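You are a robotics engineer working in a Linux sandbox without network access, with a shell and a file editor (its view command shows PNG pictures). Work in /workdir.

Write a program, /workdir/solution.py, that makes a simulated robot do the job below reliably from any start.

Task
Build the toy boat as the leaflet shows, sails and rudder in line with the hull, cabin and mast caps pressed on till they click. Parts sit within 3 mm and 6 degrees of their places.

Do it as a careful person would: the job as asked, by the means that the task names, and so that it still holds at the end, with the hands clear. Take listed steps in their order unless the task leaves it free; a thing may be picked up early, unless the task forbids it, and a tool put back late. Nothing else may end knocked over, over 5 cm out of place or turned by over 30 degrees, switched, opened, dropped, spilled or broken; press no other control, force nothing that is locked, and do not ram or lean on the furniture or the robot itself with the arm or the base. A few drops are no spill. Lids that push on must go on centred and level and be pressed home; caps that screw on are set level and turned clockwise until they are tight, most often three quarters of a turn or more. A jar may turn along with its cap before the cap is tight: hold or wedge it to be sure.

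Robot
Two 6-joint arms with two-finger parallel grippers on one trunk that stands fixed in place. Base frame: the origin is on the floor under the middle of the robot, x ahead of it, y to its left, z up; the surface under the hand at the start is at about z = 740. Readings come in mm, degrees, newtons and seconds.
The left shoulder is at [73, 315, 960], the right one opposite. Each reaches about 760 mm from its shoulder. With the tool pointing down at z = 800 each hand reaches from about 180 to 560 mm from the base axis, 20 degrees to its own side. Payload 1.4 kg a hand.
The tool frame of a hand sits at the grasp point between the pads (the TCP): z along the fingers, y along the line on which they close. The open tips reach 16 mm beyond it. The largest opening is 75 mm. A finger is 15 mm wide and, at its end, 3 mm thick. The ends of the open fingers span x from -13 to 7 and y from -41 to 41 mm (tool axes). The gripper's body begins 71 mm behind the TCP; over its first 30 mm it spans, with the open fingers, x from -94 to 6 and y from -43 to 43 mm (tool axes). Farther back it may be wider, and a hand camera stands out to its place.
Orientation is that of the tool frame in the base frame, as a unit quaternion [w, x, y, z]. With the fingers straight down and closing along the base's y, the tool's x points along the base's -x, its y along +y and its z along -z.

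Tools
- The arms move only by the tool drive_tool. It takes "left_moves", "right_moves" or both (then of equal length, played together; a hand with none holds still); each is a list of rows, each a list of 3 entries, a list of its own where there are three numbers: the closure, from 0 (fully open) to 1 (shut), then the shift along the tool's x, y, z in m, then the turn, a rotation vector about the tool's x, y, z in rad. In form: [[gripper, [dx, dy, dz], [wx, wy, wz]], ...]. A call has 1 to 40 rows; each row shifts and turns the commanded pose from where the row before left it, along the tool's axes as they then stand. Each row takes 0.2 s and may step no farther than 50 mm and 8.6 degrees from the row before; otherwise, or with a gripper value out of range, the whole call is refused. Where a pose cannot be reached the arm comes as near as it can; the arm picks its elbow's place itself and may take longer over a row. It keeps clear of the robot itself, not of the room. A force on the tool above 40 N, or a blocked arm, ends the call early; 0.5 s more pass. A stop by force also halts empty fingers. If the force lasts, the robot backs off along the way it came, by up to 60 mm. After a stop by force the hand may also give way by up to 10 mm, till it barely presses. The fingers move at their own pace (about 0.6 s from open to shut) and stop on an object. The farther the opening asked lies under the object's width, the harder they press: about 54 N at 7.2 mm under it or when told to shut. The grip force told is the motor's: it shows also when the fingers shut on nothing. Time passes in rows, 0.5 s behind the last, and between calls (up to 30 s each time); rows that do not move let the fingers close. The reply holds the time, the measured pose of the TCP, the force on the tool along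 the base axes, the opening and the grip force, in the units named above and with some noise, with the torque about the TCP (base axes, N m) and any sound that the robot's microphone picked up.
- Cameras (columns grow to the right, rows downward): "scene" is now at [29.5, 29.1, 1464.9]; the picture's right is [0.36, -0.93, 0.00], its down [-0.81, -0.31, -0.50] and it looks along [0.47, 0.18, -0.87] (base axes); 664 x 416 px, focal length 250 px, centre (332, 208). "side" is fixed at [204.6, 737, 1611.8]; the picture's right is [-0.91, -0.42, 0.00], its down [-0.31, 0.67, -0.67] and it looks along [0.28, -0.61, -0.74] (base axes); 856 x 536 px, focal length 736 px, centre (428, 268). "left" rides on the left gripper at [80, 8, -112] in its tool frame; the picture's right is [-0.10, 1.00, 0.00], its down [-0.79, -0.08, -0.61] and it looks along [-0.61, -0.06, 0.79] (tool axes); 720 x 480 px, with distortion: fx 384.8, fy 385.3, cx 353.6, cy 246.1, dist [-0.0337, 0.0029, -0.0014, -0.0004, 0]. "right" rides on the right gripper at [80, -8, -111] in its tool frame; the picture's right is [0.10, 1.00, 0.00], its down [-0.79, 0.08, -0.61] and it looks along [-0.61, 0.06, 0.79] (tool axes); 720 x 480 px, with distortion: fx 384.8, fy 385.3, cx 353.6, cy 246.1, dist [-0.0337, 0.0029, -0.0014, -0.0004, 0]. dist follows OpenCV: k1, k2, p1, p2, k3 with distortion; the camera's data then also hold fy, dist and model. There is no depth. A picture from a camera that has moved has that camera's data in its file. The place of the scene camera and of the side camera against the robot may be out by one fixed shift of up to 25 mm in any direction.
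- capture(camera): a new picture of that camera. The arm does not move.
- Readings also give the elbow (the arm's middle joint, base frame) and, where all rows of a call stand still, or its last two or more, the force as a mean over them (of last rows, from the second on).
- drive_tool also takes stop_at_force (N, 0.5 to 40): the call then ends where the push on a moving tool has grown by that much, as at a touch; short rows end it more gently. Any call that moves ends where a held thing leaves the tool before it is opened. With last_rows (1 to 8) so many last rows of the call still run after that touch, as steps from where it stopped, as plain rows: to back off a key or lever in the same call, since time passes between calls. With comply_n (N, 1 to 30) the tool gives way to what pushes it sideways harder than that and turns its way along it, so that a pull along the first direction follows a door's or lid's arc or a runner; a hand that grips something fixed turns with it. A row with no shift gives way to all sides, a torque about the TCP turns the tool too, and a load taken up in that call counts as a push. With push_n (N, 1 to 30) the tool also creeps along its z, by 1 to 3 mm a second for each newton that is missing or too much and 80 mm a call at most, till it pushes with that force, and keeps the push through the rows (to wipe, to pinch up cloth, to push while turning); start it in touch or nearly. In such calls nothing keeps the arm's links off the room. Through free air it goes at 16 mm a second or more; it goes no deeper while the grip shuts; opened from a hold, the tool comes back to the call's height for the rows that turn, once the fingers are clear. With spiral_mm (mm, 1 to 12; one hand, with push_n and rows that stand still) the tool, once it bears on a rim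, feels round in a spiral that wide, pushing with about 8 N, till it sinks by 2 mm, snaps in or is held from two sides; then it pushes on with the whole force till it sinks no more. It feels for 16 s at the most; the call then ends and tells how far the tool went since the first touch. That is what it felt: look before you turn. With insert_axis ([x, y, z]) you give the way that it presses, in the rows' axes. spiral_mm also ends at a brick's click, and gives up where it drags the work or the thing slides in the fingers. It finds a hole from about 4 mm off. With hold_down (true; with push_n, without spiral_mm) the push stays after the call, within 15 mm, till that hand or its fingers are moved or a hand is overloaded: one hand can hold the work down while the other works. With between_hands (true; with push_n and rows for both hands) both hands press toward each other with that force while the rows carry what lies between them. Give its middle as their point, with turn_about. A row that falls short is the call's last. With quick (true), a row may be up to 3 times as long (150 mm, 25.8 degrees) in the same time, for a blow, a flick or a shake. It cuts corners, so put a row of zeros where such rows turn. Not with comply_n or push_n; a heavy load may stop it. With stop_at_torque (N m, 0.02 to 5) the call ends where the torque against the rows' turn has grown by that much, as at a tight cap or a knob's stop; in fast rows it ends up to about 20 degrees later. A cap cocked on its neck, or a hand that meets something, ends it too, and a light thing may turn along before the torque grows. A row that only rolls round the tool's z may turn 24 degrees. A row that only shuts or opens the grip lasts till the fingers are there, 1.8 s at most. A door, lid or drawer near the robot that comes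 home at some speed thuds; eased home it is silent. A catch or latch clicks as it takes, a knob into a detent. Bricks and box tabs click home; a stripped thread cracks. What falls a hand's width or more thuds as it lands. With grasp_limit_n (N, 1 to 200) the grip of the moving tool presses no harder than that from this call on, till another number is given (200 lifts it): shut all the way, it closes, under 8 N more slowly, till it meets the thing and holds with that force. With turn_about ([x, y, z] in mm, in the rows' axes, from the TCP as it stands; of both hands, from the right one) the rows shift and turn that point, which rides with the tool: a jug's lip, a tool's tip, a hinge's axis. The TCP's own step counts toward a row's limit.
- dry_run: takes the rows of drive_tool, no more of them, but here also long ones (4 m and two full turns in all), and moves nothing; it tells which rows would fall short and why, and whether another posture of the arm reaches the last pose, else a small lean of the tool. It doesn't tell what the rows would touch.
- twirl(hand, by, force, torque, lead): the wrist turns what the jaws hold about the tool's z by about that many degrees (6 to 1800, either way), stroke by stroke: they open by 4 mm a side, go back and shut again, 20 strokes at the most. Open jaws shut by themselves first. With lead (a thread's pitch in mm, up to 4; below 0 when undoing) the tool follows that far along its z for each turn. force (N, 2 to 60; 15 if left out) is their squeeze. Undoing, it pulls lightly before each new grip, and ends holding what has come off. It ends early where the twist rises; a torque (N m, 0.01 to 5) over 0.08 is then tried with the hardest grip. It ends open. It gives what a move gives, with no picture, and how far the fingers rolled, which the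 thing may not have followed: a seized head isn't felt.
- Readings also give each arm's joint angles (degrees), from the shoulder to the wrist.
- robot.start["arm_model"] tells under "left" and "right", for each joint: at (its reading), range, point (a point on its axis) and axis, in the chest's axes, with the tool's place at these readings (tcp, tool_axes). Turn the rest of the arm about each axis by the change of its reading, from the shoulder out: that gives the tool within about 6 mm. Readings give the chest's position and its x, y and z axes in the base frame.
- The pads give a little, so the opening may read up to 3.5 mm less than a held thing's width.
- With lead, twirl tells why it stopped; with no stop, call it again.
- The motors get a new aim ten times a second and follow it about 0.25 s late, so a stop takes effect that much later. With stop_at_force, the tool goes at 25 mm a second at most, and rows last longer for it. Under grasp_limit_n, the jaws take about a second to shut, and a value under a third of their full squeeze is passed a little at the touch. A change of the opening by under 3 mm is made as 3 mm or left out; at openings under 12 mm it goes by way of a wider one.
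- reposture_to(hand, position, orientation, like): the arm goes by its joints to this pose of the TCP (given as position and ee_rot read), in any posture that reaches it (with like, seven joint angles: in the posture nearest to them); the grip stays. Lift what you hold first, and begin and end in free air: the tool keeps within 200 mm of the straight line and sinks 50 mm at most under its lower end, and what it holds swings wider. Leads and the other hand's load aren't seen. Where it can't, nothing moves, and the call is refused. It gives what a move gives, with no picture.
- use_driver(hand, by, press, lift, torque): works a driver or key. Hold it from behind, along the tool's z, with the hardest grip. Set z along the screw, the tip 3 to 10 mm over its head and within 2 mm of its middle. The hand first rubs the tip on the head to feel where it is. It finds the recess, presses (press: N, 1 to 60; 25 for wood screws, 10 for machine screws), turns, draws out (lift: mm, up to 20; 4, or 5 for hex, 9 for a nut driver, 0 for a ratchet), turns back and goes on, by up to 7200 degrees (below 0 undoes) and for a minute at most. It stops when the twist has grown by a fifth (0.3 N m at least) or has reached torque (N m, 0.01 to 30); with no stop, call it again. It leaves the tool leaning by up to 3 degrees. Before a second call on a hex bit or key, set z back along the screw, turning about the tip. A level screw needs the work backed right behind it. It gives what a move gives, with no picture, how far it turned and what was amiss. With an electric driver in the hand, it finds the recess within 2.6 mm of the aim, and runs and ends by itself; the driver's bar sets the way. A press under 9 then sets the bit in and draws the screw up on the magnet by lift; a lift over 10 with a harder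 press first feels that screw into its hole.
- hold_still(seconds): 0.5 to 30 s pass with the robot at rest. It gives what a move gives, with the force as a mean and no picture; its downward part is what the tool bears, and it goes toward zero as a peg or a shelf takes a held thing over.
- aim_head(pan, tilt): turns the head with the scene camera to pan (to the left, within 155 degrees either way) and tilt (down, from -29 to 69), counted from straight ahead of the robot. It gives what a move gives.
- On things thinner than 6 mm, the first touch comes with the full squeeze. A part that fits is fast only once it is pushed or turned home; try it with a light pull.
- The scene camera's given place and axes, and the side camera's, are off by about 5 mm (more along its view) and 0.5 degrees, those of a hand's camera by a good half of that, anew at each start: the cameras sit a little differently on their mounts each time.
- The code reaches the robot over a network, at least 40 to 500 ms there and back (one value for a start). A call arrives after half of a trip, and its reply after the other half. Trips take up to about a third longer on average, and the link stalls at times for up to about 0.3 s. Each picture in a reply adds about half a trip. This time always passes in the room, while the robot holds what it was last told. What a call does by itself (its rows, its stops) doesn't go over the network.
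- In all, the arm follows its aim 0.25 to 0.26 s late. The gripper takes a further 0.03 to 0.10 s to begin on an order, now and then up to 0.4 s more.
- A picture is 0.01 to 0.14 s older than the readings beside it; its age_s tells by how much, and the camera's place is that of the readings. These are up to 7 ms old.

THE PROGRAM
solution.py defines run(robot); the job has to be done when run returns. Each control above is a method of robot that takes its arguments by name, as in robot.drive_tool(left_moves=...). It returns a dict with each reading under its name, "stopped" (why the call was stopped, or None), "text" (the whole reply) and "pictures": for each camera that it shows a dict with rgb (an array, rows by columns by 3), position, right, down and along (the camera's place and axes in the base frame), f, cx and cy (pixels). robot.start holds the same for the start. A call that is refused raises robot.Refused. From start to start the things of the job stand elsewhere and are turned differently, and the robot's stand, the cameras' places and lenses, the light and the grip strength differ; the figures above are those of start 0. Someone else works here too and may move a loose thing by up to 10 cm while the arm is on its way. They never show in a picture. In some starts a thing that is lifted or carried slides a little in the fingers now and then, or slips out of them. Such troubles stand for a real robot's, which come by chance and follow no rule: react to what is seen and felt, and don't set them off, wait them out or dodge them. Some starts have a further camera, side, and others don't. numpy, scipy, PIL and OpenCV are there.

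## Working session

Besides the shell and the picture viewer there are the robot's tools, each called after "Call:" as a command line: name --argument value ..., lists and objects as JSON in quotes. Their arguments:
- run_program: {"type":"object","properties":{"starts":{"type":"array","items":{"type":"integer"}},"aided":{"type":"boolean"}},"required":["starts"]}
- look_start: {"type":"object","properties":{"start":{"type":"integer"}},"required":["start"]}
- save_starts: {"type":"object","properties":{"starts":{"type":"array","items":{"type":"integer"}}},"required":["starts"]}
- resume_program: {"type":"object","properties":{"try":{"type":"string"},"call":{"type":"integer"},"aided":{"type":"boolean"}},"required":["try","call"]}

Start 0 reads:
time_s: 0.0
left_position: [207.1, 518.4, 973.5]
left_ee_rot: [-0.001, -0.003, 1.0, 0.004]
left_contact_force: [0.1, -0.9, 0.5]
left_wrist_torque: [0.02, -0.04, -0.01]
left_opening: 74.9
left_gripper_force: 0.1
left_joint angles: [-48.6, 3.7, 0.0, 102.2, 73.8, 90.4, -48.3]
left_elbow: [85.0, 328.1, 1223.0]
right_position: [270.6, -43.4, 973.2]
right_ee_rot: [0.002, -0.003, 1.0, 0.003]
right_contact_force: [-1.0, 0.0, 1.1]
right_wrist_torque: [-0.02, -0.02, 0.02]
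right_opening: 74.9
right_gripper_force: 0.1
right_joint angles: [45.2, 19.4, 0.0, 83.3, 76.9, 89.9, 45.0]
right_elbow: [135.9, -224.0, 1208.9]
chest position: [-0.1, 0.1, 959.9]
chest axes: [[1.0, -0.0004, 0.0], [0.0004, 1.0, 0.0], [0.0, 0.0, 1.0]]
head pan, tilt: [21.1, 60.0]
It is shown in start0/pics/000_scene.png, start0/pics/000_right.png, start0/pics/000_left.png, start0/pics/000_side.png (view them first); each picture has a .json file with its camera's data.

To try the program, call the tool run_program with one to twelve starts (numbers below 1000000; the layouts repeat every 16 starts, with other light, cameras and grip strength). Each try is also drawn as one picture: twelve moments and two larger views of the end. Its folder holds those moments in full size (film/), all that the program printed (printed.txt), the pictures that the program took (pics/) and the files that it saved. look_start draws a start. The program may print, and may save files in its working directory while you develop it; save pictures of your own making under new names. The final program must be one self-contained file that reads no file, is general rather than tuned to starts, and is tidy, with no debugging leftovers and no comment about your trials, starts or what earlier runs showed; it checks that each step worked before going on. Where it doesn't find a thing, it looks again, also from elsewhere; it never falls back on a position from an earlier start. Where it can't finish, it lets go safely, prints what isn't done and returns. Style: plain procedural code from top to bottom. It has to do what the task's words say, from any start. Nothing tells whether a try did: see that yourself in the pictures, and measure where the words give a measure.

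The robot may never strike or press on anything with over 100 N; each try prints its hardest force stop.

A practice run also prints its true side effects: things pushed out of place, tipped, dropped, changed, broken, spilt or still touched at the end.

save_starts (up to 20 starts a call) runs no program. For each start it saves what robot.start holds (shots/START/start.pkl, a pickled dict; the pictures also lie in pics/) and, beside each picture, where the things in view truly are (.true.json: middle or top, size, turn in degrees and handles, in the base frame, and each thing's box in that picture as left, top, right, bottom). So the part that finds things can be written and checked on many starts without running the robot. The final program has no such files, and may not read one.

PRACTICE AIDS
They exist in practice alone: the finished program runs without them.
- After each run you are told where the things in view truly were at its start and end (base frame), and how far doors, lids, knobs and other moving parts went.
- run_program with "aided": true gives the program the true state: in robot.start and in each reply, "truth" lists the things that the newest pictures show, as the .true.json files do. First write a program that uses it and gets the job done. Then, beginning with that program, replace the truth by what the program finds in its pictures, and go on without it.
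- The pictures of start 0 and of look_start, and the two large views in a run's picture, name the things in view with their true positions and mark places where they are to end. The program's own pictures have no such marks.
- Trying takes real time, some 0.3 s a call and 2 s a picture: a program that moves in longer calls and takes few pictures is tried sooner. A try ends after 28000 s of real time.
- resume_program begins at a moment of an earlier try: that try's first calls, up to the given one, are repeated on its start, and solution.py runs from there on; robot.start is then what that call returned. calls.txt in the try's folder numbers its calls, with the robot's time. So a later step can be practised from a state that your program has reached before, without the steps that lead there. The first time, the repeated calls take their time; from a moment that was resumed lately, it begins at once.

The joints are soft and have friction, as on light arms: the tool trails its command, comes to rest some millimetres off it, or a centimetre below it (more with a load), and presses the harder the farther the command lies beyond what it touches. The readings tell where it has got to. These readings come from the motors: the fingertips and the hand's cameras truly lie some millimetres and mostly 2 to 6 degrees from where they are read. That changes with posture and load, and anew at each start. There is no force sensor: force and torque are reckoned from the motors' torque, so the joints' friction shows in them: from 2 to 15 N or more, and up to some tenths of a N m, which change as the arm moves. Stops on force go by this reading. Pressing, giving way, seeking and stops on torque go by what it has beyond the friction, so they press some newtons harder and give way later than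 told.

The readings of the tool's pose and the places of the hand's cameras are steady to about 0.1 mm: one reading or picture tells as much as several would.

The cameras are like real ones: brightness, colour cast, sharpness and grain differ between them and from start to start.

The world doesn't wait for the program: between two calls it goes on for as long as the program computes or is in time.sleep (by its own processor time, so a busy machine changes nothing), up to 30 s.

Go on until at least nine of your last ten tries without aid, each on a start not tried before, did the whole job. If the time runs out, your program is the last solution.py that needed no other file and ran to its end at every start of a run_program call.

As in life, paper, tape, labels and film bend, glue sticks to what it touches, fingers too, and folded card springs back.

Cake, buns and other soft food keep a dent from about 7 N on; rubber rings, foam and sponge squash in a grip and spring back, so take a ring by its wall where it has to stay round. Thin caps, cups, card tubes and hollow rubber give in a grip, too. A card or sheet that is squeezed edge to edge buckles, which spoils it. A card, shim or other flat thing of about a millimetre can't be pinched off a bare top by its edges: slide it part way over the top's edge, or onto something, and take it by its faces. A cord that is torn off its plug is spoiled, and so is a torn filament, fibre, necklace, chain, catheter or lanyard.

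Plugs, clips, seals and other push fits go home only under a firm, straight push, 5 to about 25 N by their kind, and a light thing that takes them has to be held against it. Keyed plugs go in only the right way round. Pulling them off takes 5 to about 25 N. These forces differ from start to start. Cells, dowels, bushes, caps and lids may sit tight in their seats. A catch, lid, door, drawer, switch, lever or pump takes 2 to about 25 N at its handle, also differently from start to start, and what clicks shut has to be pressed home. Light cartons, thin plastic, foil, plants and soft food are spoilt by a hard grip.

```bash
cd /workdir; ls -laR . | head -50; cat start0/pics/*.json; nproc; free -g; python3 -V; pip list 2>/dev/null
```

```text
.:
total 16
drwxr-xr-x  4 agent agent 4096 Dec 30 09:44 .
drwxr-xr-x 22 root  root  4096 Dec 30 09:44 ..
drwxr-xr-x  2 agent agent 4096 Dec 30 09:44 pics
drwxr-xr-x  3 agent agent 4096 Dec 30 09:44 start0

./pics:
total 8
drwxr-xr-x 2 agent agent 4096 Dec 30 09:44 .
drwxr-xr-x 4 agent agent 4096 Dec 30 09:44 ..

./start0:
total 12
drwxr-xr-x 3 agent agent 4096 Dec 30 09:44 .
drwxr-xr-x 4 agent agent 4096 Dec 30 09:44 ..
drwxr-xr-x 2 agent agent 4096 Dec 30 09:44 pics

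./start0/pics:
total 1844
drwxr-xr-x 2 agent agent   4096 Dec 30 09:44 .
drwxr-xr-x 3 agent agent   4096 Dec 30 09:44 ..
-rw-r--r-- 1 agent agent    276 Jan  1  1970 000_left.json
-rw-r--r-- 1 agent agent 444849 Jan  1  1970 000_left.png
-rw-r--r-- 1 agent agent    276 Jan  1  1970 000_right.json
-rw-r--r-- 1 agent agent 388332 Jan  1  1970 000_right.png
-rw-r--r-- 1 agent agent    193 Jan  1  1970 000_scene.json
-rw-r--r-- 1 agent agent 338054 Jan  1  1970 000_scene.png
-rw-r--r-- 1 agent agent    196 Jan  1  1970 000_side.json
-rw-r--r-- 1 agent agent 684126 Jan  1  1970 000_side.png
{"position": [127.1, 523.9, 1084.0], "right": [0.0922, 0.9958, 0.0067], "down": [0.7903, -0.0772, 0.6079], "along": [0.6058, -0.0507, -0.794], "f": 384.8, "cx": 353.6, "cy": 246.1, "fy": 385.3, "dist": [-0.0337, 0.0029, -0.0014, -0.0004, 0], "model": "radial", "age_s": 0.046}{"position": [189.6, -51.9, 1083.6], "right": [-0.1013, 0.9949, 0.0056], "down": [0.7855, 0.0765, 0.6142], "along": [0.6105, 0.0666, -0.7892], "f": 384.8, "cx": 353.6, "cy": 246.1, "fy": 385.3, "dist": [-0.0337, 0.0029, -0.0014, -0.0004, 0], "model": "radial", "age_s": 0.042}{"position": [29.5, 29.1, 1464.9], "right": [0.3599, -0.933, 0.0], "down": [-0.8078, -0.3116, -0.5004], "along": [0.4669, 0.1801, -0.8658], "f": 250.5, "cx": 332.0, "cy": 208.0, "age_s": 0.049}{"position": [204.6, 737.0, 1611.8], "right": [-0.9063, -0.4226, 0.0], "down": [-0.3145, 0.6744, -0.668], "along": [0.2823, -0.6054, -0.7441], "f": 736.3, "cx": 428.0, "cy": 268.0, "age_s": 0.034}2
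               total        used        free      shared  buff/cache   available
Mem:               3           0           3           0           0           3
Swap:              0           0           0
Python 3.13.15
```

View /workdir/start0/pics/000_scene.png

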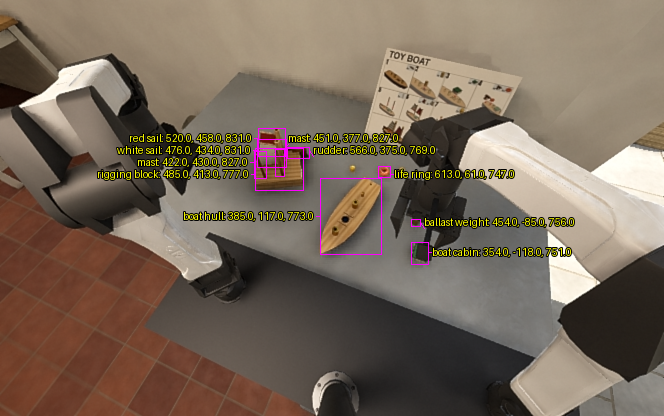

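View /workdir/start0/pics/000_right.png

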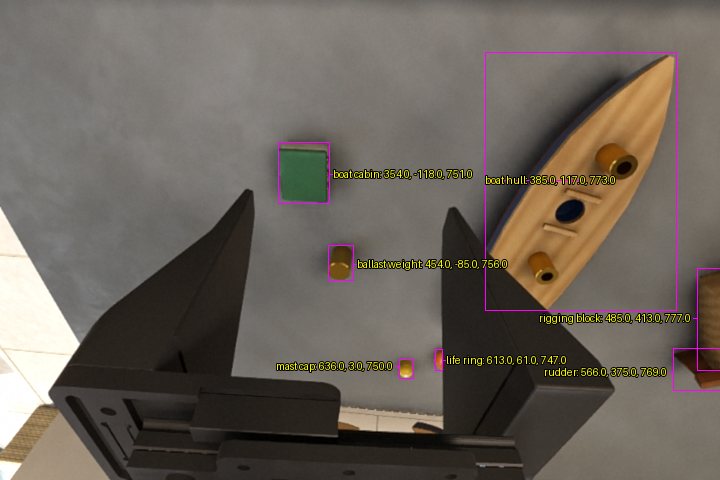

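View /workdir/start0/pics/000_left.png

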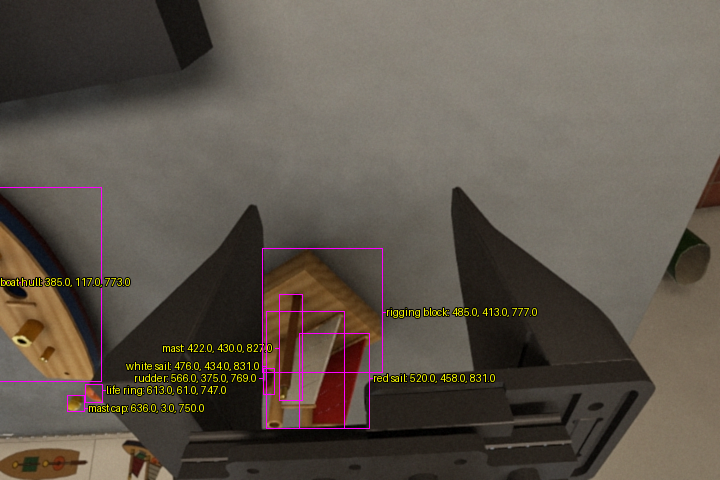

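View /workdir/start0/pics/000_side.png

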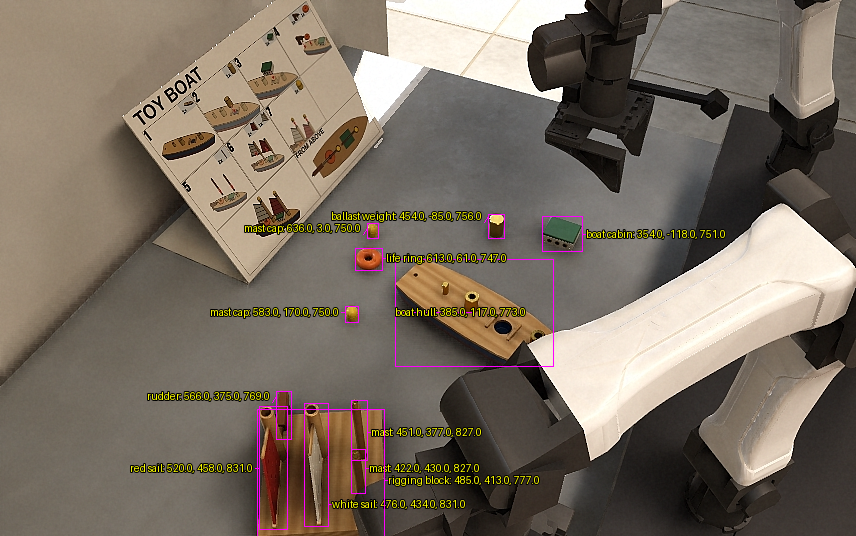

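Call:
save_starts --starts '[0,1,2,3,4,5,6,7,8,9,10,11,12,13,14,15]'

```text
shots/0: start.pkl, pics/000_scene.true.json, pics/000_right.true.json, pics/000_left.true.json, pics/000_side.true.json
shots/1: start.pkl, pics/000_scene.true.json, pics/000_right.true.json, pics/000_left.true.json, pics/000_side.true.json
shots/2: start.pkl, pics/000_scene.true.json, pics/000_right.true.json, pics/000_left.true.json, pics/000_side.true.json
shots/3: start.pkl, pics/000_scene.true.json, pics/000_right.true.json, pics/000_left.true.json, pics/000_side.true.json
shots/4: start.pkl, pics/000_scene.true.json, pics/000_right.true.json, pics/000_left.true.json, pics/000_side.true.json
shots/5: start.pkl, pics/000_scene.true.json, pics/000_right.true.json, pics/000_left.true.json, pics/000_side.true.json
shots/6: start.pkl, pics/000_scene.true.json, pics/000_right.true.json, pics/000_left.true.json, pics/000_side.true.json
shots/7: start.pkl, pics/000_scene.true.json, pics/000_right.true.json, pics/000_left.true.json, pics/000_side.true.json
shots/8: start.pkl, pics/000_scene.true.json, pics/000_right.true.json, pics/000_left.true.json, pics/000_side.true.json
shots/9: start.pkl, pics/000_scene.true.json, pics/000_right.true.json, pics/000_left.true.json, pics/000_side.true.json
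shots/10: start.pkl, pics/000_scene.true.json, pics/000_right.true.json, pics/000_left.true.json, pics/000_side.true.json
shots/11: start.pkl, pics/000_scene.true.json, pics/000_right.true.json, pics/000_left.true.json, pics/000_side.true.json
shots/12: start.pkl, pics/000_scene.true.json, pics/000_right.true.json, pics/000_left.true.json, pics/000_side.true.json
shots/13: start.pkl, pics/000_scene.true.json, pics/000_right.true.json, pics/000_left.true.json, pics/000_side.true.json
shots/14: start.pkl, pics/000_scene.true.json, pics/000_right.true.json, pics/000_left.true.json, pics/000_side.true.json
shots/15: start.pkl, pics/000_scene.true.json, pics/000_right.true.json, pics/000_left.true.json, pics/000_side.true.json
```

```bash
cd /workdir; ls -R shots | head -40; cat shots/0/pics/*.true.json 2>/dev/null || find shots/0 -name '*.true.json' | xargs cat; python3 -c "
import numpy, scipy, PIL, cv2
print(numpy.__version__, scipy.__version__, PIL.__version__, cv2.__version__)"; which gcc g++ cc clang; python3 -c "import torch" ; python3 -c "import sklearn"; python3 -c "import matplotlib"; lscpu | head -30
```

```text
shots:
0
1
10
11
12
13
14
15
2
3
4
5
6
7
8
9

shots/0:
pics
start.pkl

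shots/0/pics:
000_left.json
000_left.png
000_left.true.json
000_right.json
000_right.png
000_right.true.json
000_scene.json
000_scene.png
000_scene.true.json
000_side.json
000_side.png
000_side.true.json

shots/1:
pics
start.pkl

{"time_s": 0.0, "things": [{"name": "boat hull", "centre": [385.0, 117.0, 773.0], "size": [300.0, 92.0, 66.0], "yaw": 167.0, "tilt": 0, "foot_top_z": [740.0, 806.0], "box": [-21, 187, 101, 381]}, {"name": "ballast weight", "centre": [454.0, -85.0, 756.0], "size": [24.0, 24.0, 33.0], "yaw": 90.0, "tilt": 0, "foot_top_z": [740.0, 773.0]}, {"name": "life ring", "centre": [613.0, 61.0, 747.0], "size": [41.0, 41.0, 15.0], "yaw": 44.0, "tilt": 0, "foot_top_z": [740.0, 755.0], "box": [85, 384, 102, 402]}, {"name": "rudder", "centre": [566.0, 375.0, 769.0], "size": [76.0, 12.0, 50.0], "yaw": 119.0, "tilt": 2, "foot_top_z": [743.0, 796.0], "box": [263, 368, 274, 394]}, {"name": "mast", "centre": [422.0, 430.0, 827.0], "size": [10.0, 10.0, 150.0], "yaw": -61.0, "tilt": 0, "foot_top_z": [752.0, 902.0], "box": [279, 294, 302, 400]}, {"name": "white sail", "centre": [476.0, 434.0, 831.0], "size": [99.0, 16.0, 108.0], "yaw": -61.0, "tilt": 1, "foot_top_z": [776.0, 886.0], "box": [266, 311, 344, 428]}, {"name": "mast", "centre": [451.0, 377.0, 827.0], "size": [10.0, 10.0, 150.0], "yaw": -61.0, "tilt": 0, "foot_top_z": [752.0, 902.0]}, {"name": "red sail", "centre": [520.0, 458.0, 831.0], "size": [99.0, 16.0, 108.0], "yaw": -61.0, "tilt": 1, "foot_top_z": [776.0, 886.0], "box": [299, 333, 369, 428]}, {"name": "boat cabin", "centre": [354.0, -118.0, 751.0], "size": [52.0, 44.0, 22.0], "yaw": 179.0, "tilt": 0, "foot_top_z": [740.0, 762.0]}, {"name": "mast cap", "centre": [583.0, 170.0, 750.0], "size": [18.0, 18.0, 20.0], "yaw": -165.0, "tilt": 0, "foot_top_z": [740.0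, 760.0]}, {"name": "mast cap", "centre": [636.0, 3.0, 750.0], "size": [18.0, 18.0, 20.0], "yaw": -10.0, "tilt": 0, "foot_top_z": [740.0, 760.0], "box": [67, 395, 84, 411]}, {"name": "rigging block", "centre": [485.0, 413.0, 777.0], "size": [156.0, 145.0, 74.0], "yaw": -61.0, "tilt": 0, "foot_top_z": [740.0, 814.0], "box": [262, 248, 382, 372]}]}{"time_s": 0.0, "things": [{"name": "boat hull", "centre": [385.0, 117.0, 773.0], "size": [300.0, 92.0, 66.0], "yaw": 167.0, "tilt": 0, "foot_top_z": [740.0, 806.0], "box": [485, 52, 676, 310]}, {"name": "ballast weight", "centre": [454.0, -85.0, 756.0], "size": [24.0, 24.0, 33.0], "yaw": 90.0, "tilt": 0, "foot_top_z": [740.0, 773.0], "box": [328, 245, 353, 280]}, {"name": "life ring", "centre": [613.0, 61.0, 747.0], "size": [41.0, 41.0, 15.0], "yaw": 44.0, "tilt": 0, "foot_top_z": [740.0, 755.0], "box": [435, 349, 442, 370]}, {"name": "rudder", "centre": [566.0, 375.0, 769.0], "size": [76.0, 12.0, 50.0], "yaw": 119.0, "tilt": 2, "foot_top_z": [743.0, 796.0], "box": [673, 348, 727, 390]}, {"name": "mast", "centre": [422.0, 430.0, 827.0], "size": [10.0, 10.0, 150.0], "yaw": -61.0, "tilt": 0, "foot_top_z": [752.0, 902.0]}, {"name": "white sail", "centre": [476.0, 434.0, 831.0], "size": [99.0, 16.0, 108.0], "yaw": -61.0, "tilt": 1, "foot_top_z": [776.0, 886.0]}, {"name": "mast", "centre": [451.0, 377.0, 827.0], "size": [10.0, 10.0, 150.0], "yaw": -61.0, "tilt": 0, "foot_top_z": [752.0, 902.0]}, {"name": "red sail", "centre": [520.0, 458.0, 831.0], "size": [99.0, 16.0, 108.0], "yaw": -61.0, "tilt": 1, "foot_top_z": [776.0, 886.0]}, {"name": "boat cabin", "centre": [354.0, -118.0, 751.0], "size": [52.0, 44.0, 22.0], "yaw": 179.0, "tilt": 0, "foot_top_z": [740.0, 762.0], "box": [278, 142, 329, 203]}, {"name": "mast cap", "centre": [583.0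, 170.0, 750.0], "size": [18.0, 18.0, 20.0], "yaw": -165.0, "tilt": 0, "foot_top_z": [740.0, 760.0]}, {"name": "mast cap", "centre": [636.0, 3.0, 750.0], "size": [18.0, 18.0, 20.0], "yaw": -10.0, "tilt": 0, "foot_top_z": [740.0, 760.0], "box": [399, 359, 413, 378]}, {"name": "rigging block", "centre": [485.0, 413.0, 777.0], "size": [156.0, 145.0, 74.0], "yaw": -61.0, "tilt": 0, "foot_top_z": [740.0, 814.0], "box": [697, 268, 728, 370]}]}{"time_s": 0.0, "things": [{"name": "boat hull", "centre": [385.0, 117.0, 773.0], "size": [300.0, 92.0, 66.0], "yaw": 167.0, "tilt": 0, "foot_top_z": [740.0, 806.0], "box": [320, 178, 381, 254]}, {"name": "ballast weight", "centre": [454.0, -85.0, 756.0], "size": [24.0, 24.0, 33.0], "yaw": 90.0, "tilt": 0, "foot_top_z": [740.0, 773.0], "box": [411, 219, 420, 226]}, {"name": "life ring", "centre": [613.0, 61.0, 747.0], "size": [41.0, 41.0, 15.0], "yaw": 44.0, "tilt": 0, "foot_top_z": [740.0, 755.0], "box": [378, 166, 390, 177]}, {"name": "rudder", "centre": [566.0, 375.0, 769.0], "size": [76.0, 12.0, 50.0], "yaw": 119.0, "tilt": 2, "foot_top_z": [743.0, 796.0], "box": [287, 147, 309, 158]}, {"name": "mast", "centre": [422.0, 430.0, 827.0], "size": [10.0, 10.0, 150.0], "yaw": -61.0, "tilt": 0, "foot_top_z": [752.0, 902.0], "box": [254, 151, 266, 178]}, {"name": "white sail", "centre": [476.0, 434.0, 831.0], "size": [99.0, 16.0, 108.0], "yaw": -61.0, "tilt": 1, "foot_top_z": [776.0, 886.0], "box": [257, 139, 286, 167]}, {"name": "mast", "centre": [451.0, 377.0, 827.0], "size": [10.0, 10.0, 150.0], "yaw": -61.0, "tilt": 0, "foot_top_z": [752.0, 902.0], "box": [275, 149, 284, 176]}, {"name": "red sail", "centre": [520.0, 458.0, 831.0], "size": [99.0, 16.0, 108.0], "yaw": -61.0, "tilt": 1, "foot_top_z": [776.0, 886.0], "box": [258, 128, 285, 156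]}, {"name": "boat cabin", "centre": [354.0, -118.0, 751.0], "size": [52.0, 44.0, 22.0], "yaw": 179.0, "tilt": 0, "foot_top_z": [740.0, 762.0], "box": [411, 242, 428, 264]}, {"name": "mast cap", "centre": [583.0, 170.0, 750.0], "size": [18.0, 18.0, 20.0], "yaw": -165.0, "tilt": 0, "foot_top_z": [740.0, 760.0]}, {"name": "mast cap", "centre": [636.0, 3.0, 750.0], "size": [18.0, 18.0, 20.0], "yaw": -10.0, "tilt": 0, "foot_top_z": [740.0, 760.0]}, {"name": "rigging block", "centre": [485.0, 413.0, 777.0], "size": [156.0, 145.0, 74.0], "yaw": -61.0, "tilt": 0, "foot_top_z": [740.0, 814.0], "box": [255, 148, 303, 190]}]}{"time_s": 0.0, "things": [{"name": "boat hull", "centre": [385.0, 117.0, 773.0], "size": [300.0, 92.0, 66.0], "yaw": 167.0, "tilt": 0, "foot_top_z": [740.0, 806.0], "box": [395, 259, 553, 366]}, {"name": "ballast weight", "centre": [454.0, -85.0, 756.0], "size": [24.0, 24.0, 33.0], "yaw": 90.0, "tilt": 0, "foot_top_z": [740.0, 773.0], "box": [488, 214, 504, 238]}, {"name": "life ring", "centre": [613.0, 61.0, 747.0], "size": [41.0, 41.0, 15.0], "yaw": 44.0, "tilt": 0, "foot_top_z": [740.0, 755.0], "box": [355, 248, 382, 270]}, {"name": "rudder", "centre": [566.0, 375.0, 769.0], "size": [76.0, 12.0, 50.0], "yaw": 119.0, "tilt": 2, "foot_top_z": [743.0, 796.0], "box": [276, 391, 291, 439]}, {"name": "mast", "centre": [422.0, 430.0, 827.0], "size": [10.0, 10.0, 150.0], "yaw": -61.0, "tilt": 0, "foot_top_z": [752.0, 902.0], "box": [351, 449, 365, 493]}, {"name": "white sail", "centre": [476.0, 434.0, 831.0], "size": [99.0, 16.0, 108.0], "yaw": -61.0, "tilt": 1, "foot_top_z": [776.0, 886.0], "box": [304, 403, 328, 526]}, {"name": "mast", "centre": [451.0, 377.0, 827.0], "size": [10.0, 10.0, 150.0], "yaw": -61.0, "tilt": 0, "foot_top_z": [752.0, 902.0], "box": [351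, 400, 367, 460]}, {"name": "red sail", "centre": [520.0, 458.0, 831.0], "size": [99.0, 16.0, 108.0], "yaw": -61.0, "tilt": 1, "foot_top_z": [776.0, 886.0], "box": [259, 406, 287, 529]}, {"name": "boat cabin", "centre": [354.0, -118.0, 751.0], "size": [52.0, 44.0, 22.0], "yaw": 179.0, "tilt": 0, "foot_top_z": [740.0, 762.0], "box": [542, 216, 582, 251]}, {"name": "mast cap", "centre": [583.0, 170.0, 750.0], "size": [18.0, 18.0, 20.0], "yaw": -165.0, "tilt": 0, "foot_top_z": [740.0, 760.0], "box": [345, 306, 358, 322]}, {"name": "mast cap", "centre": [636.0, 3.0, 750.0], "size": [18.0, 18.0, 20.0], "yaw": -10.0, "tilt": 0, "foot_top_z": [740.0, 760.0], "box": [367, 223, 378, 238]}, {"name": "rigging block", "centre": [485.0, 413.0, 777.0], "size": [156.0, 145.0, 74.0], "yaw": -61.0, "tilt": 0, "foot_top_z": [740.0, 814.0], "box": [257, 409, 384, 536]}]}2.3.5 1.16.1 12.3.0 4.12.0which: no gcc in (/usr/local/sbin:/usr/local/bin:/usr/sbin:/usr/bin:/sbin:/bin)
which: no g++ in (/usr/local/sbin:/usr/local/bin:/usr/sbin:/usr/bin:/sbin:/bin)
which: no cc in (/usr/local/sbin:/usr/local/bin:/usr/sbin:/usr/bin:/sbin:/bin)
which: no clang in (/usr/local/sbin:/usr/local/bin:/usr/sbin:/usr/bin:/sbin:/bin)
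Traceback (most recent call last):
  File "<string>", line 1, in <module>
    import torch
ModuleNotFoundError: No module named 'torch'
Traceback (most recent call last):
  File "<string>", line 1, in <module>
    import sklearn
ModuleNotFoundError: No module named 'sklearn'
Traceback (most recent call last):
  File "<string>", line 1, in <module>
    import matplotlib
ModuleNotFoundError: No module named 'matplotlib'
bash: lscpu: command not found
```

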